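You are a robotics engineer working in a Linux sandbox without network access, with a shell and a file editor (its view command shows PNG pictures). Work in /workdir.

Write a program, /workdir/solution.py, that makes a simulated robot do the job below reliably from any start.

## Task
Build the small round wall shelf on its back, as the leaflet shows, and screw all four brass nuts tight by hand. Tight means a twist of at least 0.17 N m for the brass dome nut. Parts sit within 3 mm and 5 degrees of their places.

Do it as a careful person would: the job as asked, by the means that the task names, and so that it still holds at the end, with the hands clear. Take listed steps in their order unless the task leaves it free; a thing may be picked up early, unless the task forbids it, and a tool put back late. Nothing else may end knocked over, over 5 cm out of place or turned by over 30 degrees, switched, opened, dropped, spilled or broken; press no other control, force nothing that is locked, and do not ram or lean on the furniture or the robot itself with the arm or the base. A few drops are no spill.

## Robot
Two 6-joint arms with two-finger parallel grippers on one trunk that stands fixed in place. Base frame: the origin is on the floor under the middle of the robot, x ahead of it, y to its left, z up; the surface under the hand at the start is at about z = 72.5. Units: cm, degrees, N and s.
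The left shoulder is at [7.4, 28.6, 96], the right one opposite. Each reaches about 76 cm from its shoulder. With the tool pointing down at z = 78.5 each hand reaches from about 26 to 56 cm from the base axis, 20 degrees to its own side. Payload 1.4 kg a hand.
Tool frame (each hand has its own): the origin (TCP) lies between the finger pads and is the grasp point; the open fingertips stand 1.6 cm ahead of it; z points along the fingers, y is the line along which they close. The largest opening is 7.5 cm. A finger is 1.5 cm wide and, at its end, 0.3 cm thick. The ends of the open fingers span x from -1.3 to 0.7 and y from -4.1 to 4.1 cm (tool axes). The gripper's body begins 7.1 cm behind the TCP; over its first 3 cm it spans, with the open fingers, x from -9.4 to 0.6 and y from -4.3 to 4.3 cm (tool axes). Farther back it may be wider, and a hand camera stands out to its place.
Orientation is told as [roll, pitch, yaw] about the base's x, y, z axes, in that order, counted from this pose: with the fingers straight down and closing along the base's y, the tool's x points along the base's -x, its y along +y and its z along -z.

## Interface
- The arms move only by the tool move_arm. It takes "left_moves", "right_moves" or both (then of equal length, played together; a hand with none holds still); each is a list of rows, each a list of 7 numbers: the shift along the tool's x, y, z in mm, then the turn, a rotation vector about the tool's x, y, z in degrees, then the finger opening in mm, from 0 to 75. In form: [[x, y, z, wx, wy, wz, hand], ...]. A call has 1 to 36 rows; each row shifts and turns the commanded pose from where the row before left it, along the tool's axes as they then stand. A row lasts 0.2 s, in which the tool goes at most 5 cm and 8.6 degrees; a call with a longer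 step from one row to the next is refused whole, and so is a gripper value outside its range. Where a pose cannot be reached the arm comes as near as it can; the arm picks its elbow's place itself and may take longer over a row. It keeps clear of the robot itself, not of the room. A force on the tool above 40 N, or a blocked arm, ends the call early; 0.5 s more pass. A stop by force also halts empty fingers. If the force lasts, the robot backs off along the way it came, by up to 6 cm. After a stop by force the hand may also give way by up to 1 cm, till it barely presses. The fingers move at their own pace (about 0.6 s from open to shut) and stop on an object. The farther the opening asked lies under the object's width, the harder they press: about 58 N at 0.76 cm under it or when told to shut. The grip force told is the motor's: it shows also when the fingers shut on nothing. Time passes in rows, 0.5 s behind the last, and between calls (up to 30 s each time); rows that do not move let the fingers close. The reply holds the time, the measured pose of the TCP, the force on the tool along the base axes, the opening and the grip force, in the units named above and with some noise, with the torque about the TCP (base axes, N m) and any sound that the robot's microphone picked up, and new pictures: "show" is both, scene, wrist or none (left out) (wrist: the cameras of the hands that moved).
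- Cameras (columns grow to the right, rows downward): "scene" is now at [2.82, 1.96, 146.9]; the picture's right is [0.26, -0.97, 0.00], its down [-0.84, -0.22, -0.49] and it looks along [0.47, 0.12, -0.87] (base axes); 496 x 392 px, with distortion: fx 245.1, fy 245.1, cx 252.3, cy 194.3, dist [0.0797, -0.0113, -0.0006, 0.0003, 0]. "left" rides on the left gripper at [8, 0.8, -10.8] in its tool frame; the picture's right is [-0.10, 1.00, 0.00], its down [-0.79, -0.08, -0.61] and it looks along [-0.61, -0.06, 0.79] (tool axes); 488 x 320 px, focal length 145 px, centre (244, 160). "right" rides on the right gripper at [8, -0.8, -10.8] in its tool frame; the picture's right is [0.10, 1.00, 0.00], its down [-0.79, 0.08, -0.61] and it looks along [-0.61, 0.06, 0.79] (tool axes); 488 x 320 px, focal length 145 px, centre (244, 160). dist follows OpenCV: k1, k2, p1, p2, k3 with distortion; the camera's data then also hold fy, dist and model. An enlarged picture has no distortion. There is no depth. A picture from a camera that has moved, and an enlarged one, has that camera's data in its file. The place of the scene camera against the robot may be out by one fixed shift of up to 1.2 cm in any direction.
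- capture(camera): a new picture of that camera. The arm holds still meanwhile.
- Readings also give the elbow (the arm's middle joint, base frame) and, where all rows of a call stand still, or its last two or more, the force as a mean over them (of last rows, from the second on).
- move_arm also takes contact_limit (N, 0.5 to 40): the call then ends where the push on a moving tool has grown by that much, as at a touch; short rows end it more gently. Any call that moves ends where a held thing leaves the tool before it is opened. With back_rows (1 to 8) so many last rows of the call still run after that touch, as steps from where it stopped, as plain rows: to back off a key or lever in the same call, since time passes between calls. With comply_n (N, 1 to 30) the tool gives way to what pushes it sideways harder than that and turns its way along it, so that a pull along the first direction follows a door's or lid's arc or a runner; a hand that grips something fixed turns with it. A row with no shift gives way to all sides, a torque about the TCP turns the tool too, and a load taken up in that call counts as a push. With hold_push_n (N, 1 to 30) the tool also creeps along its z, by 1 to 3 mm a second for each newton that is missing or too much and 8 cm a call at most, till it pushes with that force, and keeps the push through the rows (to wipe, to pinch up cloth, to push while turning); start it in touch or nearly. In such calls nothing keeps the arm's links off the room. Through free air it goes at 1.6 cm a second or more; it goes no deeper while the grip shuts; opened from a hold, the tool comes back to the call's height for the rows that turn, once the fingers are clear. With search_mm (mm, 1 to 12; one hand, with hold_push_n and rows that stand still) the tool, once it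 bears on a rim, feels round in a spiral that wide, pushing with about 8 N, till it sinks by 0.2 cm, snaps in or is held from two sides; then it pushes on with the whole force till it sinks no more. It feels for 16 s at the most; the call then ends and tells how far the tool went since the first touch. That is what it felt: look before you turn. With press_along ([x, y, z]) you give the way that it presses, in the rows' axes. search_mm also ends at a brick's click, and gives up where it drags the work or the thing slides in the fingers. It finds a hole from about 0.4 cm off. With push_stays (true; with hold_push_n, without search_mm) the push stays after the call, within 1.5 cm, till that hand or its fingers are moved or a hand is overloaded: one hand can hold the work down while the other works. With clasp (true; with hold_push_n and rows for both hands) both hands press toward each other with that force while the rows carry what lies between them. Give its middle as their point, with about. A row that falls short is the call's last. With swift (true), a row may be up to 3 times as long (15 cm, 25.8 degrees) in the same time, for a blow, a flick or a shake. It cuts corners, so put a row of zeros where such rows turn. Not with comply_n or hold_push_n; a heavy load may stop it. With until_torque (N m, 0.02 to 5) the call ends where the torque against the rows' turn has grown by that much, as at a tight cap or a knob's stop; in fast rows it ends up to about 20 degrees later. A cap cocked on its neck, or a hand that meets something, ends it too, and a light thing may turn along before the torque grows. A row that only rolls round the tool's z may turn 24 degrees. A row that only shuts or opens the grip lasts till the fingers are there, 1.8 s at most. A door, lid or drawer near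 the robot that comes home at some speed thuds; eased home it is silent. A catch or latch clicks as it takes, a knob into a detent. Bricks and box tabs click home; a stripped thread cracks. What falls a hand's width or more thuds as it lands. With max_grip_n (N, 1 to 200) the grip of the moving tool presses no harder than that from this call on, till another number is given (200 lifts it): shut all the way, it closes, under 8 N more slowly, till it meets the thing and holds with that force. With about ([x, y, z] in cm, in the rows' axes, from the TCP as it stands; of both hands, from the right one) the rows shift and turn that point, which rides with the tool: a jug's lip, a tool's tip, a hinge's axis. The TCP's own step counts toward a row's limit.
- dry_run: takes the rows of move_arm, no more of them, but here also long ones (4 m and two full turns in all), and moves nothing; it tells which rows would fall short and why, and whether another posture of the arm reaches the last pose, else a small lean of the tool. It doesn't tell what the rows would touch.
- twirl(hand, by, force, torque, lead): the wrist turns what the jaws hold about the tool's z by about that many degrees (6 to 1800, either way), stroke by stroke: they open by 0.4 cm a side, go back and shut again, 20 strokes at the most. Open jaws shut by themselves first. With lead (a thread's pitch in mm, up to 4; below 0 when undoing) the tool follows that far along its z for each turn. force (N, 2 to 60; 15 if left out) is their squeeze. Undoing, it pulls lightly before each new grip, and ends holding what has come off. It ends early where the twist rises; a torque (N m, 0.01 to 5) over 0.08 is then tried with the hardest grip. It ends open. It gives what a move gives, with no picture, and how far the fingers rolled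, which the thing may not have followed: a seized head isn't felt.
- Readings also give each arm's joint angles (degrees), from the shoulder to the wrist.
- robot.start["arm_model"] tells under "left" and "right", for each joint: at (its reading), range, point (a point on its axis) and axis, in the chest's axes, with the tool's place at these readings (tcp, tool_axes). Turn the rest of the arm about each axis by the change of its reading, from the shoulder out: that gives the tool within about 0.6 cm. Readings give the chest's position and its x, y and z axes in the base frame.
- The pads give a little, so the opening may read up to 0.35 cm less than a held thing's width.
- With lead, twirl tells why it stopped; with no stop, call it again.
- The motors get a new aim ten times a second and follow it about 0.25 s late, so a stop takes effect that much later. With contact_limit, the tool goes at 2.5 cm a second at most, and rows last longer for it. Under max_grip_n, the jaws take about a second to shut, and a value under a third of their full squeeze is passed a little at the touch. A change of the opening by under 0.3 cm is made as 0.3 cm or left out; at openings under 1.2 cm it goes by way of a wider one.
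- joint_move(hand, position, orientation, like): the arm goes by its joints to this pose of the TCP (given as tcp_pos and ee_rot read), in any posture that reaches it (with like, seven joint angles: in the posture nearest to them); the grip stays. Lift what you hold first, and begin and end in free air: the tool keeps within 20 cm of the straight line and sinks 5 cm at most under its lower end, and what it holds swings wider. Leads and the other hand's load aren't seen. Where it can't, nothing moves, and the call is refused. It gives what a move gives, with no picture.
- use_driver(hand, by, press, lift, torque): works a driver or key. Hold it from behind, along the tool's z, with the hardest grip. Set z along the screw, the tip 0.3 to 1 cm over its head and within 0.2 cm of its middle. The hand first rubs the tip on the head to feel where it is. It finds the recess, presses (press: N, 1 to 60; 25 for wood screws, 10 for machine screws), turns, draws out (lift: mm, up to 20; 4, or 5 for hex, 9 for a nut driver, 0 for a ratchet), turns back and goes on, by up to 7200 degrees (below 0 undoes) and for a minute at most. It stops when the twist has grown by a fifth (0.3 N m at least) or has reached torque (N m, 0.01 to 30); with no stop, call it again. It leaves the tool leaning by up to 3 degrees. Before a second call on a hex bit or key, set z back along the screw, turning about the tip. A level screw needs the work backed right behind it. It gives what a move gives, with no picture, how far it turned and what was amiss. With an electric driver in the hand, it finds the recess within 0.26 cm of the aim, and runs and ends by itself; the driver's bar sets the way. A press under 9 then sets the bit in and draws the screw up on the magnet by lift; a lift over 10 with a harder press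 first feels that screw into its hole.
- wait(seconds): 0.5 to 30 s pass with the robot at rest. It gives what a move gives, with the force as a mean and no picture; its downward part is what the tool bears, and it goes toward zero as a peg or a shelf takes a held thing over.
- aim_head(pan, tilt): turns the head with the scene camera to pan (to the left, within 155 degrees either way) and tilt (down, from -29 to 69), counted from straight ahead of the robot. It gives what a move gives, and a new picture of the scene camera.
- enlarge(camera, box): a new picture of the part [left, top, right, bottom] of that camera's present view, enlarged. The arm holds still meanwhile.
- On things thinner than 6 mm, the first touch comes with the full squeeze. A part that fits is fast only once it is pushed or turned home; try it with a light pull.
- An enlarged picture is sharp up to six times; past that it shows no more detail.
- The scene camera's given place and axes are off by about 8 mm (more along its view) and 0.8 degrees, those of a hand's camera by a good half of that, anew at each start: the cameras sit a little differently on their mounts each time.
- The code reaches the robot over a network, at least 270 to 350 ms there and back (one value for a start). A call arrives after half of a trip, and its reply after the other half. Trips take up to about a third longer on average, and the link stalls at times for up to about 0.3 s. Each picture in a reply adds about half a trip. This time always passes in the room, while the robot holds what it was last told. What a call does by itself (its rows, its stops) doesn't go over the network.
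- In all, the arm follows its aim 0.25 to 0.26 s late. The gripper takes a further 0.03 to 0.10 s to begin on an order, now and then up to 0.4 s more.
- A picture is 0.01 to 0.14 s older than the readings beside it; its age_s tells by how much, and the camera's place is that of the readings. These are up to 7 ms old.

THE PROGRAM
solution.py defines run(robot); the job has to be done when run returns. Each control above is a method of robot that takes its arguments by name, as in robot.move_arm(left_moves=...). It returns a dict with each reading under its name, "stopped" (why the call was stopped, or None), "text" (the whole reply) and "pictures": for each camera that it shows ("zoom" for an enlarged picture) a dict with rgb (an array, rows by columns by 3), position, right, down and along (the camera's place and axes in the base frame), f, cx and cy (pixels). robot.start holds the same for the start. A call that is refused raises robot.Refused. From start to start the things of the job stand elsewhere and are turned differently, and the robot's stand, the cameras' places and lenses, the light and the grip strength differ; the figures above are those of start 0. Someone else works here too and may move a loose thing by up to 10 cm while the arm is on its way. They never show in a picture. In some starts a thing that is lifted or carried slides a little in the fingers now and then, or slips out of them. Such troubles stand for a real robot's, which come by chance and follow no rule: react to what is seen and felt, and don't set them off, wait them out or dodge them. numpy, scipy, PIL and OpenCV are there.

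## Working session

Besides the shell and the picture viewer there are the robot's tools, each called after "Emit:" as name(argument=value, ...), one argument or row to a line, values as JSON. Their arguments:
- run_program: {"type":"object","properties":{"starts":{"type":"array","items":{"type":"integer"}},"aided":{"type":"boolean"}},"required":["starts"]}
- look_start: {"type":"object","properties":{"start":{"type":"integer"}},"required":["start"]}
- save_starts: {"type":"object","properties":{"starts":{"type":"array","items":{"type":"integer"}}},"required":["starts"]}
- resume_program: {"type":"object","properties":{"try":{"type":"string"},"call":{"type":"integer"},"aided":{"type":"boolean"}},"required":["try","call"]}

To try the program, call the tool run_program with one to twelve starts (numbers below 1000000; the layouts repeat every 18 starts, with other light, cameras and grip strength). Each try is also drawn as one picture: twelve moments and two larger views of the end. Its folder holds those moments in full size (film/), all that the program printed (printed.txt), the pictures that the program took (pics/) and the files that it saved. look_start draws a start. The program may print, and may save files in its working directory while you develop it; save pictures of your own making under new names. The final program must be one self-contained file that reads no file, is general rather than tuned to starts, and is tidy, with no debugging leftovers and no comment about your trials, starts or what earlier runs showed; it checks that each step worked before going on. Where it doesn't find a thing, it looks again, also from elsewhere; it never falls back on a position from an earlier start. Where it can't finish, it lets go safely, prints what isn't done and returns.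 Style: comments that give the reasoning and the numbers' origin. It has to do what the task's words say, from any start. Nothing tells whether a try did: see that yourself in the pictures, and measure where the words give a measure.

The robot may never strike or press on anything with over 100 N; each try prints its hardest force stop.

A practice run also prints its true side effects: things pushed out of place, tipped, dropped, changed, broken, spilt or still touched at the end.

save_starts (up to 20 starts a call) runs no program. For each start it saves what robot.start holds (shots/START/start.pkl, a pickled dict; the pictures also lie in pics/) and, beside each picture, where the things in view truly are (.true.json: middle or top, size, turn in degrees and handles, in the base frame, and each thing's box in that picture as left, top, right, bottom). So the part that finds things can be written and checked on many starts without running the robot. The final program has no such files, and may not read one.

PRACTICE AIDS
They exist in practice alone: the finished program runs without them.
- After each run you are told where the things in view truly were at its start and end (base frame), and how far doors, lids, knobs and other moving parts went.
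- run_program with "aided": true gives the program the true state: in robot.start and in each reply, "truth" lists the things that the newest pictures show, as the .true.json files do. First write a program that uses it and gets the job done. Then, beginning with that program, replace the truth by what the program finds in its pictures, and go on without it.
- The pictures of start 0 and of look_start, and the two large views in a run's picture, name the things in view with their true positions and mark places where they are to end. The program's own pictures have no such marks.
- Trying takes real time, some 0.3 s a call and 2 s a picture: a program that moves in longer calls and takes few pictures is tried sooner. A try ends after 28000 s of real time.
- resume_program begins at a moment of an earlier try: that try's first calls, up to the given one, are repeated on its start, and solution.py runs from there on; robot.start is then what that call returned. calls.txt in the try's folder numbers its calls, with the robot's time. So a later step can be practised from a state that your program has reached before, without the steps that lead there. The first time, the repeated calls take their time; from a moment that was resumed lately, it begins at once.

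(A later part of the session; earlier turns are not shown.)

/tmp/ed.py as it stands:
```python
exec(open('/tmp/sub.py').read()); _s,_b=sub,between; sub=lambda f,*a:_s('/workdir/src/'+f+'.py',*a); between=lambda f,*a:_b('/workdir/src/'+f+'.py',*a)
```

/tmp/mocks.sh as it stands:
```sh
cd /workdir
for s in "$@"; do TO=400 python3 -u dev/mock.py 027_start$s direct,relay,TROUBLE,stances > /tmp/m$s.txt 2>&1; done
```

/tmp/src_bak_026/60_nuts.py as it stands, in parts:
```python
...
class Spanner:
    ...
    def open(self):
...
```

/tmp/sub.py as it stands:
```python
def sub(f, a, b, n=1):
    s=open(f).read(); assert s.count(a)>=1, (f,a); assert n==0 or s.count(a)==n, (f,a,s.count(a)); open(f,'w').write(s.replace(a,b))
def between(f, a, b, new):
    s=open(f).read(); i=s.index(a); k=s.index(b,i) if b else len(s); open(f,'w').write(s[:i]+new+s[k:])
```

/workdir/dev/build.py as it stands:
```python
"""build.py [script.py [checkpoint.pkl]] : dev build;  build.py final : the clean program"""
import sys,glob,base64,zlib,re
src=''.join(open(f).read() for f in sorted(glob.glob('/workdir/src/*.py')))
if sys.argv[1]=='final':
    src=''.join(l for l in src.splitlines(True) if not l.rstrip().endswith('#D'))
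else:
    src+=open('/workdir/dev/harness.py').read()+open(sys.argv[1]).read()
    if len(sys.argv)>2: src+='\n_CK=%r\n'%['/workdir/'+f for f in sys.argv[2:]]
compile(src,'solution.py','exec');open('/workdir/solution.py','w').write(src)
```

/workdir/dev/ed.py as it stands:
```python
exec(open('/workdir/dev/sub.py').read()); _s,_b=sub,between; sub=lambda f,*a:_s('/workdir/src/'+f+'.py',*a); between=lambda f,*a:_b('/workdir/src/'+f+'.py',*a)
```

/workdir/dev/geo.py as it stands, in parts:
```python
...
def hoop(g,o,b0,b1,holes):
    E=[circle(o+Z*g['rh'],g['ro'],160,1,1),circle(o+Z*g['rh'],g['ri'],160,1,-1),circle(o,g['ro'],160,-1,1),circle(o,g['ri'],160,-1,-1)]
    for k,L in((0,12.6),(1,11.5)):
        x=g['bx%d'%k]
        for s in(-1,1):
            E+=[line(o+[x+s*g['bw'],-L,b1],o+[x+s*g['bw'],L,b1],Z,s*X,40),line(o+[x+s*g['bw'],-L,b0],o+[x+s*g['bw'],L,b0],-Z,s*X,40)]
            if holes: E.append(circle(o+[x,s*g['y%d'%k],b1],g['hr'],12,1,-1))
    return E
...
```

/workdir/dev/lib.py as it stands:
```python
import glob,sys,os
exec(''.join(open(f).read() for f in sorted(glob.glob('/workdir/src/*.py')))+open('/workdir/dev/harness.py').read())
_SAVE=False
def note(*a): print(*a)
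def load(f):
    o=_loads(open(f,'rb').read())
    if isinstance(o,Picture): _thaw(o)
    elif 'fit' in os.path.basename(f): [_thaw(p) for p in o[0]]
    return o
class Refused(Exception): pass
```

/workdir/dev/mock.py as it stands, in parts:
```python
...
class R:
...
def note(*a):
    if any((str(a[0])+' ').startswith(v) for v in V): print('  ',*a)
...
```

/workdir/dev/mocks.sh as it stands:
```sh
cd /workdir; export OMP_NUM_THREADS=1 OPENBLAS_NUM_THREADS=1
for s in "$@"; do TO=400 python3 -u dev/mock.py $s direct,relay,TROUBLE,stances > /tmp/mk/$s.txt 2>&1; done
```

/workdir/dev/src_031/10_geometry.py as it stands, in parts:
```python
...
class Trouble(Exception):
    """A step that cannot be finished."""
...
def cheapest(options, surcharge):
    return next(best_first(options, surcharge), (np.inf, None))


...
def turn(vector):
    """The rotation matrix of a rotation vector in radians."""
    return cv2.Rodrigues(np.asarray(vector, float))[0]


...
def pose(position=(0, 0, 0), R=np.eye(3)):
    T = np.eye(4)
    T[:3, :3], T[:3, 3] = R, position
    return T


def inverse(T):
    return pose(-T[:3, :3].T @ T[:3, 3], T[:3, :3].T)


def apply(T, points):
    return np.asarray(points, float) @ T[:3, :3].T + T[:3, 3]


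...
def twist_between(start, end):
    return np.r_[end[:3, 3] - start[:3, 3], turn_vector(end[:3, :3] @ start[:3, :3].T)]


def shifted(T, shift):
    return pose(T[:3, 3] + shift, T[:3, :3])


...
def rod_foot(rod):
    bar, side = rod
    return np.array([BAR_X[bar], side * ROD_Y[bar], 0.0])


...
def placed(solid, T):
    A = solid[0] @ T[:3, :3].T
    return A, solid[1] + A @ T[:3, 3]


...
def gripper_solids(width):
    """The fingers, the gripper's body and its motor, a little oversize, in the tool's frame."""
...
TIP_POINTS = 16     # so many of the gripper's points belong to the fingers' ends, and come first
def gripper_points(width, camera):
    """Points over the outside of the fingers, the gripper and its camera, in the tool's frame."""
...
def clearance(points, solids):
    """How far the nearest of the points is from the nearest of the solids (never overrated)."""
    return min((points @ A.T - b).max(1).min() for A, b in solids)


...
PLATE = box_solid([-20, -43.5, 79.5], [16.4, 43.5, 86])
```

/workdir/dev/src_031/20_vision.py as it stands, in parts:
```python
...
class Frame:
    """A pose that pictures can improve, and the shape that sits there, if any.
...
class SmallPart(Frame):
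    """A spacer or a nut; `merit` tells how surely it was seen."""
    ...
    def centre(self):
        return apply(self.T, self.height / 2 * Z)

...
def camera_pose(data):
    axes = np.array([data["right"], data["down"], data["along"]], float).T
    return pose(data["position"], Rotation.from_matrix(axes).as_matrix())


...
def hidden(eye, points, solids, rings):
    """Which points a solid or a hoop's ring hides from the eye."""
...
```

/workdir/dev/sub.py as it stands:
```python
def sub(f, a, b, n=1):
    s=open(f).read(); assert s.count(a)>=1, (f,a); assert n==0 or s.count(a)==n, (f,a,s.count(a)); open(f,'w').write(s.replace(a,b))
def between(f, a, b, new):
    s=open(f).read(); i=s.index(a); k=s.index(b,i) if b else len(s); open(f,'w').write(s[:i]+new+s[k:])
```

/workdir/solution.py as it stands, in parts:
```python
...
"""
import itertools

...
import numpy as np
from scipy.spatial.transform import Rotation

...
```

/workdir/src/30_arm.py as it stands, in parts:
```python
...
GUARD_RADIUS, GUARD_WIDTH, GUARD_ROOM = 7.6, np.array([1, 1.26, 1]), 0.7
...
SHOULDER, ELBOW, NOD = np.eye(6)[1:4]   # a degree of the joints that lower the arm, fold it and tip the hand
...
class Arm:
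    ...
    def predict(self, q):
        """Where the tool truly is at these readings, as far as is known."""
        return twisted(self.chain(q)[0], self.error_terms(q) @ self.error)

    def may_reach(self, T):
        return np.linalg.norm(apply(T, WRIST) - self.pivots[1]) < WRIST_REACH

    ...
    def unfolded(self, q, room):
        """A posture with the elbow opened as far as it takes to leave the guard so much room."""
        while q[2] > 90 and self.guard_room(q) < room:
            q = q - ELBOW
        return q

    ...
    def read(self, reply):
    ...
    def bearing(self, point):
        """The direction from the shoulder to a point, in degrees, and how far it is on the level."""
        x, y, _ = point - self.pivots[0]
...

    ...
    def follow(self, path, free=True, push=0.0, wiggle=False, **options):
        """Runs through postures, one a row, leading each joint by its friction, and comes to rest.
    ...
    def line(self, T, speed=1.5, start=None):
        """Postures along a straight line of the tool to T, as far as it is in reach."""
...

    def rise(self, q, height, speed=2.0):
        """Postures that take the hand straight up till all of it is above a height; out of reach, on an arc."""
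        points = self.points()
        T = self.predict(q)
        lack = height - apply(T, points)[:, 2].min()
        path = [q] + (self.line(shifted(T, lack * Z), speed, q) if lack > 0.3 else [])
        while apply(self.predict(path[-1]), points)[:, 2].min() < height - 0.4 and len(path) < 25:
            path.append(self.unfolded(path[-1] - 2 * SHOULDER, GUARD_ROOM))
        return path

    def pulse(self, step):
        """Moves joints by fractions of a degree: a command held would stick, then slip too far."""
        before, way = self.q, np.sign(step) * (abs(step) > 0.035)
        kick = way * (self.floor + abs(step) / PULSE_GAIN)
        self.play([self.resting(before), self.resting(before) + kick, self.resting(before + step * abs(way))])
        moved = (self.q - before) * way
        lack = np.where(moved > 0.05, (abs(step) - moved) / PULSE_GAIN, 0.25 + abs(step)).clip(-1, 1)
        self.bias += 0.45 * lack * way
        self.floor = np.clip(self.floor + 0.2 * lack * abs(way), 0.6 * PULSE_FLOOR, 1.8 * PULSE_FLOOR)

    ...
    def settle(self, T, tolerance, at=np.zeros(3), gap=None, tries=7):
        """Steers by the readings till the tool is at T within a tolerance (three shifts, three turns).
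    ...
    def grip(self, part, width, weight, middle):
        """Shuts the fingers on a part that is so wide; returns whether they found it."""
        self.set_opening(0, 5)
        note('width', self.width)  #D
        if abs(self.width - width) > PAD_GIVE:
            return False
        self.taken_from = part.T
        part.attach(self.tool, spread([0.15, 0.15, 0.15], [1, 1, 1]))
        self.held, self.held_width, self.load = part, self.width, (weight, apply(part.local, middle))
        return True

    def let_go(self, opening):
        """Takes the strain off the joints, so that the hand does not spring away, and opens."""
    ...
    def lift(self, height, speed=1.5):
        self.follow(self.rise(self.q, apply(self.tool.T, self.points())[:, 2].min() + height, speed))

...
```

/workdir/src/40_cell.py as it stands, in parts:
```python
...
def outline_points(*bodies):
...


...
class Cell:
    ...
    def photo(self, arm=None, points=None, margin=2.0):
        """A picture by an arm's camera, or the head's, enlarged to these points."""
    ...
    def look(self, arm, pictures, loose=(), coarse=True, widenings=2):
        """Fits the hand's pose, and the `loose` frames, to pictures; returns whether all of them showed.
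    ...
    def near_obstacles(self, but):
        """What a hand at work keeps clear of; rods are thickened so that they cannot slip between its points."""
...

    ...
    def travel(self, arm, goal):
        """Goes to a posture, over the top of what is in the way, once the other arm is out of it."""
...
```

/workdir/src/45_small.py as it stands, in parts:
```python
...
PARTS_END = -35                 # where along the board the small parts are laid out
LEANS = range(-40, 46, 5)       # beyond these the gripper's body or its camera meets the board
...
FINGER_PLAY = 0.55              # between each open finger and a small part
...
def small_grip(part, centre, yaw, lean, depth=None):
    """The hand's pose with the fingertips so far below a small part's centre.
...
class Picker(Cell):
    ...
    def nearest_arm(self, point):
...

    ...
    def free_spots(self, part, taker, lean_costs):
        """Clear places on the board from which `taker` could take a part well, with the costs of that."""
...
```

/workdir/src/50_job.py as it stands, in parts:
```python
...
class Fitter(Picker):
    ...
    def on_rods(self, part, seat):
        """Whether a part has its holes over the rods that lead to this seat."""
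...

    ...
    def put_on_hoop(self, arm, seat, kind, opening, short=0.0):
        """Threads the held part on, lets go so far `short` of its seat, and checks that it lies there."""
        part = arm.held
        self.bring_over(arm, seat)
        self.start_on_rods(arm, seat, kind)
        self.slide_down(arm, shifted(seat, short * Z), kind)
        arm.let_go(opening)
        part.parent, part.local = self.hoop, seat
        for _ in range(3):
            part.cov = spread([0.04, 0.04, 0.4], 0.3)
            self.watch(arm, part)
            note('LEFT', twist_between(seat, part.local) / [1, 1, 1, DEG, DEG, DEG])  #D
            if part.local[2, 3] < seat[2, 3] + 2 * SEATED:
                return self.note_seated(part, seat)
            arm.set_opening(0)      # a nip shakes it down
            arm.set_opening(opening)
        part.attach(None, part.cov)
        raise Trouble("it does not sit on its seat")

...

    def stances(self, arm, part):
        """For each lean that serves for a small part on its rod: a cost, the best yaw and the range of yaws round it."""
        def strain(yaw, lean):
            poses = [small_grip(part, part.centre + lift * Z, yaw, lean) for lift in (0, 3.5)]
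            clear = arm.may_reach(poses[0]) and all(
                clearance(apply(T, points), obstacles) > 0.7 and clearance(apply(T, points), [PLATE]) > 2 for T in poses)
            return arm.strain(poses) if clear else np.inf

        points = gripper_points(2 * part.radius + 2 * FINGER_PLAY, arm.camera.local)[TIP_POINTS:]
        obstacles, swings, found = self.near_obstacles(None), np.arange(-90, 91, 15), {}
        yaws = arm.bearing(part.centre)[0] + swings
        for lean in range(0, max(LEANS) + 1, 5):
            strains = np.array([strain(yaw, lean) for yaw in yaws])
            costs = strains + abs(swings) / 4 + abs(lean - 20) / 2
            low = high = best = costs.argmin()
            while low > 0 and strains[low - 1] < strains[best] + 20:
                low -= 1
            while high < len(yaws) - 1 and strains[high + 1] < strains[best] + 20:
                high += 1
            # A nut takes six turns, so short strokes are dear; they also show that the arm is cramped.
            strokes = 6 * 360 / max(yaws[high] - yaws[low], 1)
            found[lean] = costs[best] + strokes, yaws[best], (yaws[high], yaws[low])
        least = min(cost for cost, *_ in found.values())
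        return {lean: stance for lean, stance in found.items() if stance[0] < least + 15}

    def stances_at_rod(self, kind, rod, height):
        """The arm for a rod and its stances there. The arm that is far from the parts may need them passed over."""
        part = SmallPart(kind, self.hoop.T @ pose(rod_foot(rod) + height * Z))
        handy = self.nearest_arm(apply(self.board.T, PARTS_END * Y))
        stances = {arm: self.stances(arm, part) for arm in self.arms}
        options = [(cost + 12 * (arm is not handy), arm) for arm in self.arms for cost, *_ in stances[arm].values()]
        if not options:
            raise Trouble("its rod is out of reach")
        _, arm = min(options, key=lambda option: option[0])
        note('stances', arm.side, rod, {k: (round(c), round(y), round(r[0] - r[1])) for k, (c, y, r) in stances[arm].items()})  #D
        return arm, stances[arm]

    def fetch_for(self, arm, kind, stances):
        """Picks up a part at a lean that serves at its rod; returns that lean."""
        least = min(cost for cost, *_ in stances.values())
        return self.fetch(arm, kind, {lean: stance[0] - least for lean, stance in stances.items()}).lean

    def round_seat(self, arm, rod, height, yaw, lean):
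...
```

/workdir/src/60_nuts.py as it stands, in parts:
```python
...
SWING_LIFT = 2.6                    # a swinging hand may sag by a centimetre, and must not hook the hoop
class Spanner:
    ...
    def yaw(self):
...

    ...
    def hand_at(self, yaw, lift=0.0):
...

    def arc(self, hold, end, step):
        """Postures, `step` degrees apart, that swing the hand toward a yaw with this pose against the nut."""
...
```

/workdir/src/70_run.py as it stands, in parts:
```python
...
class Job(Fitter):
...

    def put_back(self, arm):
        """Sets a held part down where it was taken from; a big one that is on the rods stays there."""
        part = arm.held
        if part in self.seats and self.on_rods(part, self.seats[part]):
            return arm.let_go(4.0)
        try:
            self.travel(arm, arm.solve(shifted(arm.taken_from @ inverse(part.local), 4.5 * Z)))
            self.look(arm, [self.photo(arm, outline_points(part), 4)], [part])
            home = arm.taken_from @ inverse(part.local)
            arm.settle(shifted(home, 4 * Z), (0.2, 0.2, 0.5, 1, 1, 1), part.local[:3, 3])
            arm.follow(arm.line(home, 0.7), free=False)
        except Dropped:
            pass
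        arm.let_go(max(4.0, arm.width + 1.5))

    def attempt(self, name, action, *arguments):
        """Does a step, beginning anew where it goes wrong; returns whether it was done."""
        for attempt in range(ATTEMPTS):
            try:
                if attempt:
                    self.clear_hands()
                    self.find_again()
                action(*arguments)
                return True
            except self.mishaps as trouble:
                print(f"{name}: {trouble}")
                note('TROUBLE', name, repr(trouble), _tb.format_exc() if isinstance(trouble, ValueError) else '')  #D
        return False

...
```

```bash
cd /workdir; cp -r src dev/src_032; python3 - <<'E'
exec(open('/workdir/dev/ed.py').read())
between('50_job','    def stances(self, arm, part):','    def stances_at_rod(','''    def stances(self, arm, part):
        """For each lean that serves for a small part on its rod: a cost, the best yaw, and the yaws round it."""
        def strain(yaw, lean):
            poses = [small_grip(part, part.centre + lift * Z, yaw, lean) for lift in (0, 3.5)]
            clear = arm.may_reach(poses[0]) and all(
                min(clearance(apply(T, points), obstacles) - 0.7, clearance(apply(T, points), [PLATE]) - 2) > 0
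                for T in poses)
            return arm.strain(poses) if clear else np.inf

        def blindness(yaw, lean):
            """The hand's own camera judges distance poorly, so the head should see the part as well."""
            body = placed(gripper_solids(0)[0], small_grip(part, part.centre, yaw, lean))
            return 14 * hidden(self.head.T[:3, 3], part.centre[None], [body], [])[0]

        points = gripper_points(2 * part.radius + 2 * FINGER_PLAY, arm.camera.local)[TIP_POINTS:]
        obstacles, swings, found = self.near_obstacles(None), np.arange(-90, 91, 15), {}
        yaws = arm.bearing(part.centre)[0] + swings
        for lean in range(0, max(LEANS) + 1, 5):
            strains = np.array([strain(yaw, lean) for yaw in yaws])
            # At 45 degrees, a push on the fingertips goes as much forward as down and shoves the shelf along.
            costs = strains + abs(swings) / 4 + abs(lean - 20) / 2 + 4 * max(0, lean - 40)
            if part.kind == "spacer":
                costs += [blindness(yaw, lean) for yaw in yaws]
            low = high = best = costs.argmin()
            while low > 0 and strains[low - 1] < strains[best] + 20:
                low -= 1
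            while high < len(yaws) - 1 and strains[high + 1] < strains[best] + 20:
                high += 1
            # A nut takes six turns, so short strokes are dear; they also show that the arm is cramped.
            cost = costs[best] + 6 * 360 / max(yaws[high] - yaws[low], 1)
            if part.kind == "nut":
                cost += blindness(yaws[high], lean)     # it is set on where a stroke begins
            found[lean] = cost, yaws[best], (yaws[high], yaws[low])
        least = min(cost for cost, *_ in found.values())
        return {lean: stance for lean, stance in found.items() if stance[0] < least + 15}

''')
sub('60_nuts','''        for _ in range(3):
            if twist_between(self.hand_at(self.yaw()), self.arm.tool.T)[2] > SWING_LIFT - 0.7:
                return
            self.arm.follow(self.arm.line(self.hand_at(self.yaw(), SWING_LIFT), 1.0))
''','''        for extra in np.arange(5) * 0.3:    # friction may hold the shoulder back
            if twist_between(self.hand_at(self.yaw()), self.arm.tool.T)[2] > SWING_LIFT - 0.7:
                return
            self.arm.follow(self.arm.line(self.hand_at(self.yaw(), SWING_LIFT + extra), 1.0))
''')
sub('30_arm','        self.taken_from = part.T\n','        self.taken_from = part.T, self.q\n')
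between('70_run','    def put_back(self, arm):','    def attempt(self','''    def put_back(self, arm):
        """Sets a held part down where it was taken from; a big one that is on the rods stays there."""
        part, (place, posture) = arm.held, arm.taken_from
        if part in self.seats and self.on_rods(part, self.seats[part]):
            return arm.let_go(4.0)
        try:
            self.travel(arm, arm.rise(posture, arm.lowest(posture) + 4.5)[-1])
            self.look(arm, [self.photo(arm, outline_points(part), 4)], [part])
            # A big part may have slid in the fingers; of a round one, the pictures lose the turn.
            home = place @ inverse(part.local) if part in self.seats else arm.predict(posture)
            arm.settle(shifted(home, 4 * Z), (0.2, 0.2, 0.5, 1, 1, 1), part.local[:3, 3])
            arm.follow(arm.line(home, 0.7), free=False)
        except Dropped:
            pass
        arm.let_go(max(4.0, arm.width + 1.5))

''')
between('30_arm','    def rise(self, q, height, speed=2.0):','    def pulse(','''    def lowest(self, q):
        """The height of the lowest point of the hand and what it holds, in a posture."""
        return apply(self.predict(q), self.points())[:, 2].min()

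    def rise(self, q, height, speed=2.0):
        """Postures that take the hand straight up till all of it is above a height; out of reach, on an arc."""
        lack = height - self.lowest(q)
        path = [q] + (self.line(shifted(self.predict(q), lack * Z), speed, q) if lack > 0.3 else [])
        while self.lowest(path[-1]) < height - 0.4 and len(path) < 25:
            path.append(self.unfolded(path[-1] - 2 * SHOULDER, GUARD_ROOM))
        return path

''')
sub('30_arm','self.rise(self.q, apply(self.tool.T, self.points())[:, 2].min() + height, speed)','self.rise(self.q, self.lowest(self.q) + height, speed)')
s=open('dev/mock.py').read()
if 'j.head=' not in s:
    s=s.replace("j.rods=","j.head=Frame(camera_pose(R.start['pictures']['scene']))\nj.rods=",1); open('dev/mock.py','w').write(s)
E
rm -f /tmp/mk/*; (sh dev/mocks.sh 1 6 0 16 &  sh dev/mocks.sh 19 30 29 9; wait); for s in 1 6 30 0; do echo == $s; grep -E "stances|direct|relay|LEFT|Error" /tmp/mk/$s.txt | head -24 | sed -E 's/ room.*//; s/ set-down.*//; s/ +/ /g' | grep -v "stances right (1" | cut -c1-150; done; tail -qn1 /tmp/mk/*.txt | cut -c1-60
```

```text
== 1
 stances right (0, -1) {25: (32, 25, 90), 30: (29, 25, 90), 35: (29, 10, 120), 40: (39, 70, 120)}
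 direct right yaw -6 lean 30 cost 0 [ 44.5 -34. 73.9]
 direct right yaw 4 lean 20 cost 0 [ 39.9 -27.5 73.9]
 stances left (0, 1) {20: (26, -17, 90), 25: (20, -17, 120), 30: (23, -17, 120), 35: (29, -2, 120)}
 relay right yaw -11 lean 15 cost 12 to [ 36. -19.2 73.4] [ 0.24 0.09 -0.97]
 direct left yaw -59 lean 30 cost 2 [ 36. -19.2 73.9]
 stances left (1, 1) {0: (22, -24, 180), 5: (20, -24, 180), 10: (17, -24, 180), 15: (14, -24, 180), 20: (12, -24, 180), 25: (18, -9, 180)}
 relay right yaw 15 lean 30 cost 18 to [ 36. -14.4 73.4] [ 0.44 0.23 -0.87]
 direct left yaw -56 lean 20 cost 0 [ 36. -14.4 73.9]
 stances right (0, -1) {30: (29, 25, 90), 35: (32, 25, 90), 40: (28, 25, 120)}
 direct right yaw -7 lean 40 cost 0 [ 49.7 -35.2 73.97]
 direct right yaw -6 lean 30 cost 0 [ 41.4 -33.5 73.97]
 stances left (0, 1) {20: (31, -17, 90), 25: (26, -17, 90), 30: (23, -17, 120)}
 relay right yaw -7 lean 20 cost 12 to [ 36. -19.2 73.4] [ 0.32 0.12 -0.94]
 direct left yaw -59 lean 30 cost 0 [ 36. -19.2 74.02]
 stances left (1, 1) {5: (20, -24, 180), 10: (17, -24, 180), 15: (14, -24, 180), 20: (12, -24, 180)}
 relay right yaw -4 lean 30 cost 24 to [ 36. -14.4 73.4] [ 0.27 0.42 -0.87]
 direct left yaw -41 lean 20 cost 4 [ 36. -14.4 74.02]
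 stances left (0, 1) {20: (31, -17, 90), 25: (26, -17, 90), 30: (23, -17, 120)}
 stances right (0, -1) {30: (29, 25, 90), 35: (32, 25, 90), 40: (28, 25, 120)}
LEFT [] least camera
== 6
 stances right (0, -1) {30: (45, 29, 60), 35: (39, -1, 90), 40: (47, 74, 90)}
 direct right yaw 6 lean 35 cost 0 [ 64.6 -23.9 73.9]
 direct right yaw 5 lean 20 cost 0 [ 54.8 -25.6 73.9]
 stances left (0, 1) {20: (18, -11, 120), 25: (20, -11, 120), 30: (19, -11, 150), 35: (26, 4, 150)}
 direct left yaw -57 lean 35 cost 12 [ 39.7 -21.5 73.9]
 stances left (1, 1) {0: (22, -17, 180), 5: (20, -17, 180), 10: (17, -17, 180), 15: (14, -17, 180), 20: (12, -17, 180), 25: (18, -2, 180), 30: (24, 13
 relay right yaw 7 lean 15 cost 9 to [ 36. -14.2 73.4] [ 0.23 0.12 -0.97]
 direct left yaw -56 lean 20 cost 0 [ 36. -14.2 73.9]
 stances right (0, -1) {40: (34, 29, 90)}
 direct right yaw -1 lean 40 cost 0 [ 54. -30.5 73.97]
 direct right yaw -1 lean 35 cost 0 [ 61. -30.5 73.97]
 stances left (0, 1) {20: (24, -11, 90), 25: (20, -11, 120), 30: (23, -11, 120)}
 relay right yaw 2 lean 15 cost 7 to [ 36. -16.6 73.4] [ 0.24 0.11 -0.97]
 direct left yaw -57 lean 25 cost 0 [ 36. -16.6 74.02]
 stances left (1, 1) {0: (22, -17, 180), 5: (20, -17, 180), 10: (17, -17, 180), 15: (14, -17, 180), 20: (26, -17, 180), 25: (28, -17, 180)}
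 relay right yaw 6 lean 30 cost 13 to [ 36. -11.8 73.4] [ 0.43 0.26 -0.87]
 direct left yaw -54 lean 15 cost 0 [ 36. -11.8 74.02]
 stances left (0, 1) {20: (24, -11, 90), 25: (20, -11, 120), 30: (23, -11, 120)}
 stances right (0, -1) {40: (34, 29, 90)}
LEFT [] least camera
== 30
 stances right (0, -1) {30: (46, 29, 60), 35: (35, 14, 90), 40: (48, 29, 90)}
 direct right yaw 4 lean 35 cost 3 [ 50.8 -26.8 73.9]
 direct right yaw -0 lean 20 cost 0 [ 36.6 -30.2 73.9]
 stances left (0, 1) {20: (24, -11, 105), 25: (20, -11, 120), 30: (23, -11, 120), 35: (29, 4, 120)}
 relay right yaw 58 lean 15 cost 17 to [ 36. -14.2 73.4] [ 0.23 0.12 -0.97]
 direct left yaw -56 lean 25 cost 0 [ 36. -14.2 73.9]
 stances left (1, 1) {0: (22, -17, 180), 5: (20, -17, 180), 10: (17, -17, 180), 15: (14, -17, 180), 20: (12, -17, 180), 25: (18, -2, 180), 30: (24, 13
 relay right yaw 7 lean 20 cost 9 to [ 36. -11.8 73.4] [ 0.29 0.18 -0.94]
 direct left yaw -54 lean 20 cost 0 [ 36. -11.8 73.9]
 stances right (0, -1) {40: (34, 29, 90)}
 direct right yaw -1 lean 40 cost 0 [ 47. -30.5 73.97]
 direct right yaw 2 lean 30 cost 0 [ 40.6 -28.6 73.97]
 stances left (0, 1) {20: (32, -11, 90), 25: (23, -11, 105), 30: (23, -11, 120)}
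 relay right yaw -1 lean 15 cost 7 to [ 36. -16.6 73.4] [ 0.24 0.11 -0.97]
 direct left yaw -57 lean 30 cost 0 [ 36. -16.6 74.02]
 stances left (1, 1) {0: (27, -17, 180), 5: (20, -17, 180), 10: (17, -17, 180), 15: (14, -17, 180), 20: (26, -17, 180), 25: (28, -17, 180)}
 relay right yaw -1 lean 30 cost 13 to [ 36. -11.8 73.4] [ 0.43 0.26 -0.87]
 direct left yaw -54 lean 15 cost 2 [ 36. -11.8 74.02]
 stances left (0, 1) {20: (32, -11, 90), 25: (23, -11, 105), 30: (23, -11, 120)}
 stances right (0, -1) {40: (34, 29, 90)}
LEFT [] least camera
== 0
 stances right (0, -1) {20: (31, 32, 90), 25: (20, 32, 120), 30: (27, 17, 120)}
 direct right yaw 4 lean 25 cost 0 [ 55.9 -26.4 73.9]
 direct right yaw 17 lean 15 cost 0 [ 32.6 -21.6 73.9]
 stances left (0, 1) {10: (17, -12, 180), 15: (14, -12, 180), 20: (12, -12, 180), 25: (14, -12, 180), 30: (21, 3, 180)}
 relay right yaw 11 lean 15 cost 3 to [ 31. -14.2 73.4] [ 0.22 0.14 -0.97]
 direct left yaw -61 lean 20 cost 0 [ 31. -14.2 73.9]
 stances left (1, 1) {0: (22, -20, 180), 5: (20, -20, 180), 10: (17, -20, 180), 15: (14, -20, 180), 20: (16, -5, 180), 25: (22, 10, 180)}
 relay right yaw 5 lean 25 cost 8 to [31. -9.4 73.4] [ 0.33 0.27 -0.91]
 direct left yaw -58 lean 15 cost 0 [31. -9.4 73.9]
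 stances right (0, -1) {30: (23, 32, 120), 35: (26, 32, 120), 40: (28, 32, 120)}
 direct right yaw -1 lean 30 cost 0 [ 42. -30.5 73.97]
 direct right yaw -1 lean 30 cost 0 [ 49. -30.5 73.97]
 stances left (0, 1) {10: (17, -12, 180), 15: (14, -12, 180), 20: (26, -12, 180), 25: (28, -12, 180)}
 relay right yaw -4 lean 15 cost 12 to [ 31. -14.2 73.4] [ 0.22 0.14 -0.97]
 direct left yaw -61 lean 15 cost 0 [ 31. -14.2 74.02]
 stances left (1, 1) {0: (22, -20, 180), 5: (20, -20, 180), 10: (17, -20, 180), 15: (14, -20, 180), 20: (26, -20, 180), 25: (28, -20, 180)}
 relay right yaw -1 lean 15 cost 7 to [ 31. -14.2 73.4] [ 0.22 0.14 -0.97]
 direct left yaw -61 lean 15 cost 0 [ 31. -14.2 74.02]
 stances left (0, 1) {10: (17, -12, 180), 15: (14, -12, 180), 20: (26, -12, 180), 25: (28, -12, 180)}
 stances right (0, -1) {30: (23, 32, 120), 35: (26, 32, 120), 40: (28, 32, 120)}
LEFT [] least camera
LEFT [] least camera room 2.2082637532405585 ('right', array
LEFT [] least camera room 3.514695125386595 ('right', array(
LEFT [] least camera room -0.004374059601683911 ('right', ar
LEFT [] least camera room 1.885519314027583 ('right', array(
LEFT ['the far left nut', 'the near left nut', 'the last che
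LEFT [] least camera room 5.191773204272195 ('right', array(
LEFT [] least camera room 1.689461445131375 ('right', array(
LEFT [] least camera room 2.9044337368387545 ('right', array
```

```bash
cd /workdir; grep -l "far left nut'" /tmp/mk/*.txt; grep -B4 -A6 -m1 TROUBLE /tmp/mk/29.txt | sed -E 's/ +/ /g' | cut -c1-330
```

```text
/tmp/mk/29.txt
 relay right yaw -17 lean 15 cost -6 to [ 45. -41. 73.4] [ 0.25 -0.07 -0.97] set-down 2 room 1.99 [-15.2 41.49 98.99 22.66 89.02 0.47] pick [ 42.6 -41. 74.02] room 2.25 [-16.11 37.71 106.31 19.27 89.04 0.52] spots [-9, -7, -7, -7, -6, -6, -6, -5]
 relay right yaw -16 lean 15 cost -8 to [ 40.2 -41. 73.4] [ 0.25 -0.08 -0.97] set-down 0 room 2.48 [-17.13 34.12 113.19 16.13 89.07 0.59] pick [ 45. -41. 74.02] room 1.99 [-15.2 41.49 98.99 22.66 89.02 0.47] spots [-9, -8, -7, -7, -7, -6, -6, -6]
 relay right yaw -18 lean 15 cost -10 to [ 42.6 -41. 73.4] [ 0.25 -0.07 -0.97] set-down 0 room 2.25 [-16.11 37.71 106.31 19.27 89.04 0.52] pick [ 40.2 -41. 74.02] room 2.48 [-17.13 34.12 113.19 16.13 89.07 0.59] spots [-10, -9, -8, -7, -7, -7, -6, -6]
the far left nut: no nut could be picked up
 TROUBLE the far left nut Trouble('no nut could be picked up') 
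LEFT ['the far left nut', 'the near left nut', 'the last check of the nuts'] least camera room 0.8847888989339197 ('right', array([ -7.57, 28.4 , 137.88, 30.35, 88.51, 0.43]), array([ 16.39, -31.84, 87.63]))
```

```bash
cd /workdir; grep -E "stances|direct|relay" /tmp/mk/29.txt | sed -E 's/ room.*//; s/ set-down.*//; s/ +/ /g' | sed -n '8,24p' | cut -c1-200
```

```text
 stances right (1, 1) {5: (28, 60, 180), 10: (17, 60, 180), 15: (18, 45, 180), 20: (26, 60, 180), 25: (28, 60, 180), 30: (31, 60, 180)}
 direct right yaw -92 lean 10 cost 35 [ 41. -31.5 73.9]
 stances right (0, -1) {10: (31, 27, 180), 15: (28, 27, 180), 20: (26, 27, 180), 25: (28, 27, 180), 30: (17, 27, 180), 35: (20, 27, 180), 40: (22, 27, 180)}
 direct right yaw -18 lean 30 cost 0 [ 38.1 -40.6 73.97]
 stances right (1, -1) {10: (31, 41, 180), 15: (28, 41, 180), 20: (26, 41, 180), 25: (28, 41, 180), 30: (17, 41, 180), 35: (20, 41, 180), 40: (27, 41, 180)}
 direct right yaw -14 lean 30 cost 0 [ 42.8 -39.5 73.97]
 stances left (0, 1) {0: (22, -30, 180), 5: (20, -30, 180), 10: (17, -30, 180), 15: (14, -30, 180), 20: (26, -30, 180), 25: (28, -30, 180)}
 relay right yaw -19 lean 0 cost -2 to [ 42.6 -38.6 73.4] [ 0. 0. -1.]
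 relay right yaw -22 lean 20 cost 7 to [ 47.4 -31.4 73.4] [ 0.34 -0.01 -0.94]
 relay right yaw -13 lean 15 cost -8 to [ 45. -38.6 73.4] [ 0.25 -0.06 -0.97]
 relay right yaw -12 lean 15 cost -8 to [ 40.2 -41. 73.4] [ 0.25 -0.08 -0.97]
 relay right yaw -18 lean 15 cost -10 to [ 42.6 -41. 73.4] [ 0.25 -0.07 -0.97]
 relay right yaw -17 lean 15 cost -6 to [ 45. -41. 73.4] [ 0.25 -0.07 -0.97]
 relay right yaw -16 lean 15 cost -8 to [ 40.2 -41. 73.4] [ 0.25 -0.08 -0.97]
 relay right yaw -18 lean 15 cost -10 to [ 42.6 -41. 73.4] [ 0.25 -0.07 -0.97]
 relay right yaw -17 lean 15 cost -6 to [ 45. -41. 73.4] [ 0.25 -0.07 -0.97]
 relay right yaw -16 lean 15 cost -8 to [ 40.2 -41. 73.4] [ 0.25 -0.08 -0.97]
```

```bash
cd /workdir; python3 - <<'E'
exec(open('/workdir/dev/ed.py').read())
sub('50_job','''            """The hand's own camera judges distance poorly, so the head should see the part as well."""
            body = placed(gripper_solids(0)[0], small_grip(part, part.centre, yaw, lean))
            return 14 * hidden(''','''            """Leaning far, the hand's camera sees the part side on and misjudges its distance: the head must help."""
            body = placed(gripper_solids(0)[0], small_grip(part, part.centre, yaw, lean))
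            return max(0, lean - 30) * hidden(''')
between('50_job','    def stances_at_rod(','    def fetch_for(','''    def stances_at_rod(self, kind, rod, height):
        """The arm for a rod and its stances there."""
        def passing(arm):
            """The arm that is far from the parts needs them passed over, and a place for that."""
            if arm is self.nearest_arm(apply(self.board.T, PARTS_END * Y)):
                return 0
            return 12 if self.free_spots(part, arm, dict.fromkeys(stances[arm], 0)) else 80

        part = SmallPart(kind, self.hoop.T @ pose(rod_foot(rod) + height * Z))
        stances = {arm: self.stances(arm, part) for arm in self.arms}
        _, arm = cheapest([(min(stances[arm].values())[0], arm) for arm in self.arms if stances[arm]], passing)
        if arm is None:
            raise Trouble("its rod is out of reach")
        note('stances', arm.side, rod, {k: (round(c), round(y), round(r[0] - r[1])) for k, (c, y, r) in stances[arm].items()})  #D
        return arm, stances[arm]

''')
sub('50_job','''        least = min(cost for cost, *_ in stances.values())
        return self.fetch''','''        least = min(stances.values())[0]
        return self.fetch''')
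sub('50_job','''        least = min(cost for cost, *_ in found.values())
''','''        least = min(found.values())[0]
''')
E
rm -f /tmp/mk/*; (sh dev/mocks.sh 1 6 11 16 15 &  sh dev/mocks.sh 20 30 29 9 50; wait); for s in 1 6 29; do echo == $s; grep -E "stances|direct|relay|LEFT|Error" /tmp/mk/$s.txt | head -22 | sed -E 's/ room.*//; s/ set-down.*//; s/ +/ /g' | grep -v "stances right (1, -1" | cut -c1-120; done; tail -qn1 /tmp/mk/*.txt | cut -c1-60; grep -c relay /tmp/mk/*.txt | tr '\n' ' '
```

```text
Still running in the background as job /tmp/bash_jobs.1000/a9d85426899e (pid 7265).
```

```bash
cd /workdir; cat /tmp/bash_jobs.1000/a9d85426899e/rc; cat /tmp/bash_jobs.1000/a9d85426899e/stdout | head -90; cat /tmp/bash_jobs.1000/a9d85426899e/stderr | tail; ls /tmp/mk; pgrep -fa mock.py
```

```text
0
== 1
 stances right (0, -1) {25: (32, 25, 90), 30: (29, 25, 90), 35: (29, 10, 120), 40: (38, 25, 120)}
 direct right yaw -6 lean 30 cost 0 [ 44.5 -34. 73.9]
 direct right yaw 4 lean 20 cost 0 [ 39.9 -27.5 73.9]
 stances left (0, 1) {20: (26, -17, 90), 25: (20, -17, 120), 30: (23, -17, 120), 35: (29, -2, 120)}
 relay right yaw -11 lean 15 cost 12 to [ 36. -19.2 73.4] [ 0.24 0.09 -0.97]
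 direct left yaw -59 lean 30 cost 2 [ 36. -19.2 73.9]
 stances left (1, 1) {0: (22, -24, 180), 5: (20, -24, 180), 10: (17, -24, 180), 15: (14, -24, 180), 20: (12, -24, 180), 
 relay right yaw 0 lean 15 cost 18 to [ 36. -19.2 73.4] [ 0.24 0.09 -0.97]
 direct left yaw -59 lean 30 cost 5 [ 36. -19.2 73.9]
 stances right (0, -1) {30: (29, 25, 90), 35: (32, 25, 90), 40: (28, 25, 120)}
 direct right yaw -7 lean 40 cost 0 [ 49.7 -35.2 73.97]
 direct right yaw -6 lean 20 cost 0 [ 41.4 -33.5 73.97]
 stances left (0, 1) {20: (31, -17, 90), 25: (26, -17, 90), 30: (23, -17, 120), 35: (30, -17, 120)}
 relay right yaw -7 lean 20 cost 12 to [ 36. -19.2 73.4] [ 0.32 0.12 -0.94]
 direct left yaw -59 lean 30 cost 0 [ 36. -19.2 74.02]
 stances left (1, 1) {5: (20, -24, 180), 10: (17, -24, 180), 15: (14, -24, 180), 20: (12, -24, 180), 25: (14, -24, 180),
 relay right yaw -4 lean 25 cost 20 to [ 36. -19.2 73.4] [ 0.4 0.14 -0.91]
 direct left yaw -59 lean 30 cost 5 [ 36. -19.2 74.02]
 stances left (0, 1) {20: (31, -17, 90), 25: (26, -17, 90), 30: (23, -17, 120), 35: (30, -17, 120)}
== 6
 stances right (0, -1) {30: (45, 29, 60), 35: (36, 29, 90), 40: (44, 29, 90)}
 direct right yaw 6 lean 35 cost 0 [ 64.6 -23.9 73.9]
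 direct right yaw 5 lean 20 cost 0 [ 54.8 -25.6 73.9]
 stances left (0, 1) {20: (18, -11, 120), 25: (20, -11, 120), 30: (19, -11, 150), 35: (26, 4, 150)}
 direct left yaw -57 lean 35 cost 12 [ 39.7 -21.5 73.9]
 stances left (1, 1) {0: (22, -17, 180), 5: (20, -17, 180), 10: (17, -17, 180), 15: (14, -17, 180), 20: (12, -17, 180), 
 relay right yaw 7 lean 15 cost 9 to [ 36. -14.2 73.4] [ 0.23 0.12 -0.97]
 direct left yaw -56 lean 20 cost 0 [ 36. -14.2 73.9]
 stances right (0, -1) {35: (48, 29, 60), 40: (34, 29, 90)}
 direct right yaw -1 lean 40 cost 0 [ 54. -30.5 73.97]
 direct right yaw 2 lean 15 cost 2 [ 34. -29.2 73.97]
 stances left (0, 1) {20: (24, -11, 90), 25: (20, -11, 120), 30: (23, -11, 120), 35: (30, -11, 120), 40: (34, -11, 150)}
 relay right yaw 6 lean 15 cost 9 to [ 36. -16.6 73.4] [ 0.24 0.11 -0.97]
 direct left yaw -57 lean 25 cost 0 [ 36. -16.6 74.02]
 stances left (1, 1) {0: (22, -17, 180), 5: (20, -17, 180), 10: (17, -17, 180), 15: (14, -17, 180), 20: (12, -17, 180), 
 relay right yaw -1 lean 25 cost 10 to [ 36. -14.2 73.4] [ 0.37 0.2 -0.91]
 direct left yaw -56 lean 20 cost 0 [ 36. -14.2 74.02]
 stances left (0, 1) {20: (24, -11, 90), 25: (20, -11, 120), 30: (23, -11, 120), 35: (30, -11, 120), 40: (34, -11, 150)}
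 stances right (0, -1) {35: (48, 29, 60), 40: (34, 29, 90)}
== 29
 stances right (0, -1) {0: (22, 27, 180), 5: (20, 27, 180), 10: (17, 27, 180), 15: (14, 27, 180), 20: (12, 27, 180), 25:
 direct right yaw -5 lean 20 cost 0 [ 36.4 -32.8 73.9]
 direct right yaw -36 lean 15 cost 8 [ 29.5 -39. 73.9]
 stances left (0, 1) {0: (22, -30, 180), 5: (20, -30, 180), 10: (17, -30, 180), 15: (14, -30, 180), 20: (12, -30, 180), 
 relay right yaw -8 lean -15 cost 132 to [ 35.4 -21.8 73.4] [-0. 0.26 -0.97]
 direct left yaw -30 lean 30 cost 32 [ 35.4 -21.8 73.9]
 stances right (1, 1) {10: (17, 60, 180), 15: (14, 60, 180), 20: (12, 60, 180), 25: (14, 60, 180), 30: (17, 60, 180), 35
 direct right yaw -92 lean 10 cost 40 [ 41. -31.5 73.9]
 stances right (0, -1) {0: (26, 27, 180), 5: (20, 27, 180), 10: (17, 27, 180), 15: (14, 27, 180), 20: (12, 27, 180), 25:
 direct right yaw -18 lean 20 cost 0 [ 38.1 -40.6 73.97]
 direct right yaw -14 lean 20 cost 0 [ 42.8 -39.5 73.97]
 stances right (0, 1) {25: (34, 49, 90), 30: (29, 49, 90), 35: (30, 49, 120), 40: (28, 49, 120)}
 direct right yaw -22 lean 25 cost 12 [ 32. -40.5 73.97]
 stances right (1, 1) {10: (17, 60, 180), 15: (14, 60, 180), 20: (12, 60, 180), 25: (14, 60, 180), 30: (17, 60, 180), 35
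 direct right yaw -49 lean 10 cost 15 [ 27.5 -37.4 73.97]
 stances right (0, 1) {25: (34, 49, 90), 30: (29, 49, 90), 35: (30, 49, 120), 40: (28, 49, 120)}
 stances right (0, -1) {0: (26, 27, 180), 5: (20, 27, 180), 10: (17, 27, 180), 15: (14, 27, 180), 20: (12, 27, 180), 25:
LEFT [] least camera
LEFT [] least camera room 3.514695125386595 ('right', array(
LEFT [] least camera room 0.8332460669221042 ('right', array
LEFT [] least camera room 0.9468206037381108 ('right', array
LEFT [] least camera room -0.004868458581380963 ('right', ar
LEFT [] least camera room 2.755279069659636 ('right', array(
LEFT [] least camera room 0.8849525036992247 ('right', array
LEFT [] least camera room 5.191773204272195 ('right', array(
LEFT [] least camera room 2.0794633576426165 ('right', array
LEFT [] least camera room 1.6889353405501524 ('right', array
LEFT [] least camera room 2.898732489779551 ('right', array(
/tmp/mk/1.txt:4 /tmp/mk/11.txt:1 /tmp/mk/15.txt:3 /tmp/mk/16.txt:3 /tmp/mk/20.txt:4 /tmp/mk/29.txt:1 /tmp/mk/30.txt:4 /tmp/mk/50.txt:2 /tmp/mk/6.txt:3 /tmp/mk/9.txt:4 1.txt
11.txt
15.txt
16.txt
20.txt
29.txt
30.txt
50.txt
6.txt
9.txt
```

```bash
cd /workdir; grep -h -E "\] (relay|direct left)" runs/032_start83/notes.txt | sed -E 's/ +/ /g' | cut -c1-260; for s in 11 29 15 50 20 9 16; do echo $s $(grep -o "spots.*" /tmp/mk/$s.txt | cut -d, -f1 | tr -d 'spots[ ' | tr '\n' ' ') '|' $(grep -o "relay.*cost [-0-9]*" /tmp/mk/$s.txt | awk '{print $NF}' | tr '\n' ' '); done; grep -h -o -E "\] relay.*cost [-0-9]*" runs/032_start*/notes.txt | awk '{print $NF}' | sort -n | tr '\n' ' '
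```

```text
[312 516s 794] relay right yaw -12 lean -20 cost 84 to [ 41.93 -37.14 73.4 ] [-0.19 0.28 -0.94] set-down 44 room 0.75 [-21.12 55.61 83.51 56.18 78.14 34.49] pick [ 21.86 -33.27 73.91] room 0.68 [-10.92 30.84 136.35 31.95 88.97 1.52] spots [-5, -4, -4, -4, -4, 
[1211 2553s 5117] relay right yaw -341 lean 0 cost 14 to [ 39.57 -41.96 73.4 ] [-0.4 0.14 -0.91] set-down 4 room 1.99 [-19.62 63.32 69.48 69.87 89.46 0.51] pick [ 28.88 -38.27 74.89] room 1.43 [-14.02 19.66 139.15 19.11 89.1 -32.15] spots [-10, -9, -9, -9, -8,
11 -6 | 69
29 30 | 132
15 16 -9 46 | 80 30 58
50 5 19 | 22 27
20 4 -8 8 9 | 16 372 15 17
9 2 2 5 5 | 31 13 15 15
16 2 -10 9 | 66 97 29
6 7 8 8 8 9 10 10 12 12 14 16 17 17 18 21 22 26 28 29 33 38 39 43 44 46 52 52 65 77 84 84 92 113 
```

```bash
cd /workdir; grep -B2 -A2 "cost 372" /tmp/mk/20.txt | sed -E 's/ +/ /g' | cut -c1-280; grep -h -E "\] (relay|identify)" runs/032_start74/notes.txt | sed -E 's/ +/ /g' | cut -c1-200 | head -12
```

```text
the far left spacer 19s
 stances left (1, 1) {0: (24, -24, 180), 5: (20, -24, 180), 10: (17, -24, 180), 15: (14, -24, 180), 20: (12, -24, 180), 25: (14, -24, 180), 30: (17, -24, 180), 35: (24, -24, 180)}
 relay right yaw 3 lean 15 cost 372 to [ 38.4 -19.2 73.4] [ 0.25 0.08 -0.97] set-down 255 room 1.40 [ 17.74 30.55 121.4 9.17 90.27 0.08] pick [ 31.9 -25.1 73.2] room 2.44 [ 10.09 21.73 141.37 -2.14 92.24 7.6 ] spots [-8, -6, -6, -5, -5, -5, -5, -5]
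 direct left yaw -57 lean 30 cost 5 [ 38.4 -19.2 73.9] room 1.49 [56.65 64.13 60.5 29.56 90.49 -0.24]
the near left spacer 82s
[158 251s 382] identify spacer 0.92 tilt 90 [ 32.4 -24.78 73.3 ] [1. 0.06 0. ]
[158 251s 390] relay right yaw 4 lean -15 cost 39 to [ 46.12 -35.59 73.4 ] [ 0.7 -0.1 -0.71] set-down 30 room 1.84 [ -8.26 33.3 136.91 -32.63 89.65 -3.64] pick [ 32.4 -24.78 73.3 ] room 0.97 [ 8.63 45
[175 296s 448] identify spacer 0.95 tilt 0 [ 65.91 -25.74 73.9 ] [-0. -0. 1.]
[218 364s 557] identify spacer 0.92 tilt 0 [ 42.78 -30.47 73.9 ] [-0. -0. 1.]
[272 456s 692] identify spacer 0.86 tilt 0 [ 39.89 -25.81 73.87] [ 0. -0. 1.]
[424 661s 1095] identify spacer 0.94 tilt 0 [ 45.38 -35.46 73.9 ] [-0. -0. 1.]
[424 661s 1108] relay right yaw 7 lean 30 cost 21 to [ 36.44 -14.03 73.4 ] [ 0.44 0.23 -0.87] set-down 0 room 1.55 [ 26.54 26.22 137.23 -10.75 88.84 -4.11] pick [ 45.38 -35.46 73.9 ] room 0.82 [-10.26
[443 714s 1147] identify spacer 0.95 tilt 0 [ 36.71 -13.78 73.92] [-0. -0. 1.]
[562 934s 1590] identify nut 0.92 tilt 0 [ 48.07 -35.25 74. ] [-0. -0. 1.]
[898 1644s 2918] identify nut 0.92 tilt 0 [ 40.53 -35.16 74.01] [ 0. -0. 1.]
[1089 2111s 3901] identify nut 0.94 tilt 0 [ 54.52 -35.12 74.01] [ 0. -0. 1.]
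[1089 2111s 3906] relay right yaw -6 lean 15 cost 12 to [ 36.47 -21.23 73.4 ] [ 0.25 0.07 -0.97] set-down 0 room 1.45 [ 15.14 28.92 126.74 12.17 89.28 -3.95] pick [ 54.52 -35.12 74.01] room 1.59 [-6.5
```

```bash
cd /workdir; python3 - <<'E'
exec(open('/workdir/dev/ed.py').read())
sub('50_job','''            return 12 if self.free_spots(part, arm, dict.fromkeys(stances[arm], 0)) else 80
''','''            spots = self.free_spots(part, arm, dict.fromkeys(stances[arm], 0))
            return 12 + (max(0, spots[0][0]) / 3 if spots else 70)
''')
E
grep -H "TROUBLE" runs/0{26,27,31,32}_start*/notes.txt | sed -E 's/runs\/([0-9]+)_start([0-9]+).*TROUBLE/\1 \2/' | awk '{k=$0; sub(/^[0-9]+ [0-9]+ /,"",k); sub(/(far|near) (left|right) /,"",k); if(!((k,$2) in seen)){seen[k,$2]=1; c[k]=c[k]" "$2}} END{for(k in c) print k":"c[k]}' | sort | cut -c1-170; grep -H "AGAIN" runs/0{26,27,31,32}_start*/notes.txt | python3 -c "
import sys,re,numpy as np
for l in sys.stdin:
    m=re.search(r'AGAIN (\S+) \[ *(\S+) +(\S+) +(\S+) *\].*was \[ *(\S+) +(\S+) *\]',l)
    v=[float(x) for x in m.groups()]
    if np.hypot(v[1]-v[4],v[2]-v[5])>1.5: print(l[5:17],v)
" | head -20
```

```text
clearing the hands Trouble("a place is out of the left arm's reach") : 73
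the front hoop Trouble("a place is out of the left arm's reach"): 21 34
the front hoop Trouble('it does not go on'): 27
the front hoop Trouble('the left arm was stopped on its way'): 27
the front hoop Trouble('the part or the back hoop is not where it was'): 21 22 34
the last check of the nuts Trouble('one does not show on its rod') : 57 58 61 64 65 66 69
the last check of the nuts Trouble('the hand does not come up from the nut') : 78
the long plank Dropped('a part slipped out of the fingers'): 19
the long plank Trouble('it is not where it was'): 18 19 27
the long plank Trouble('no grip on it is in reach') : 56
the nut Dropped('a part slipped out of the fingers') : 62 71 84 87
the nut Trouble("a place is out of the right arm's reach"): 23
the nut Trouble('it does not go on'): 22
the nut Trouble('no nut could be picked up') : 62 67 70 71
the nut Trouble('the hand does not come up from the nut') : 75 78
the nut Trouble('the left arm was stopped on its way'): 32
the nut Trouble('the part or the back hoop is not where it was') : 62 66 67 71
the nut Trouble('the part or the back hoop is not where it was'): 19 20 23
the nut Trouble('the shelf has moved, and the strokes no longer suit it') : 74
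the short plank Trouble('it is not where it was'): 24
the spacer Trouble("a place is out of the left arm's reach") : 73
the spacer Trouble('it does not go on'): 24
the spacer Trouble('it does not slide down') : 73
the spacer Trouble('no spacer could be picked up'): 24 29
the spacer Trouble('the part or the back hoop is not where it was') : 78
the spacer Trouble('the part or the back hoop is not where it was'): 24
the spacer Trouble('the right arm was stopped on its way'): 33
026_start19/ [0.86, 51.66, -23.96, 73.4, 53.58, -23.41]
026_start22/ [0.89, 35.62, 8.24, 73.42, 34.06, 8.63]
026_start23/ [0.84, 34.57, 5.42, 73.4, 40.48, 8.96]grep: runs/027_start*/notes.txt: No such file or directory
grep: runs/027_start*/notes.txt: No such file or directory
```

```bash
cd /workdir; cp solution.py /tmp/dev_solution.py; python3 dev/build.py final; awk 'length>120{print FILENAME":"NR": "length": "$0}' solution.py; wc solution.py; python3 - <<'E'
import ast,re,collections
src=open('/workdir/solution.py').read(); t=ast.parse(src)
names=collections.Counter(re.findall(r'[A-Za-z_]\w*',re.sub(r'#.*','',src)))
defs=[n.name for n in ast.walk(t) if isinstance(n,(ast.FunctionDef,ast.ClassDef))]+[x.id for n in t.body if isinstance(n,ast.Assign) for tt in n.targets for x in ast.walk(tt) if isinstance(x,ast.Name)]
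print('unused',[d for d in defs if names[d]<2])
attrs=collections.Counter((n.attr,type(n.ctx).__name__) for n in ast.walk(t) if isinstance(n,ast.Attribute))
print('attr never read',[a for a,c in attrs if c=='Store' and (a,'Load') not in attrs])
for f in ast.walk(t):
    if isinstance(f,ast.FunctionDef):
        st={n.id for n in ast.walk(f) if isinstance(n,ast.Name) and isinstance(n.ctx,ast.Store)}|{a.arg for a in f.args.args}
        ld={n.id for n in ast.walk(f) if isinstance(n,ast.Name) and isinstance(n.ctx,ast.Load)}
        u=st-ld-{'_','self'}
        if u: print(f.name,u)
import builtins
g=set(defs)|set(dir(builtins))|{'np','cv2','itertools','Rotation'}
for f in t.body:
    if isinstance(f,(ast.FunctionDef,ast.ClassDef)):
        for ff in ([f] if isinstance(f,ast.FunctionDef) else [x for x in f.body if isinstance(x,ast.FunctionDef)]):
            loc={n.id for n in ast.walk(ff) if isinstance(n,ast.Name) and isinstance(n.ctx,ast.Store)}|{n.arg for n in ast.walk(ff) if isinstance(n,ast.arg)}|{n.name for n in ast.walk(ff) if isinstance(n,ast.ExceptHandler)}
            u={n.id for n in ast.walk(ff) if isinstance(n,ast.Name)}-loc-g
            if u: print('UNDEF',ff.name,u)
E
```

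```text
solution.py:1989: 122:         for x, y, tip, yaw, lean in itertools.product(BAR_X, (0, -2.5, 2.5), (-0.45, 0.25), (-90, 90), range(-10, 36, 5)):
  2388  15499 122017 solution.py
unused ['run']
attr never read ['moment', 'left', 'right']
relay {'cost'}
```

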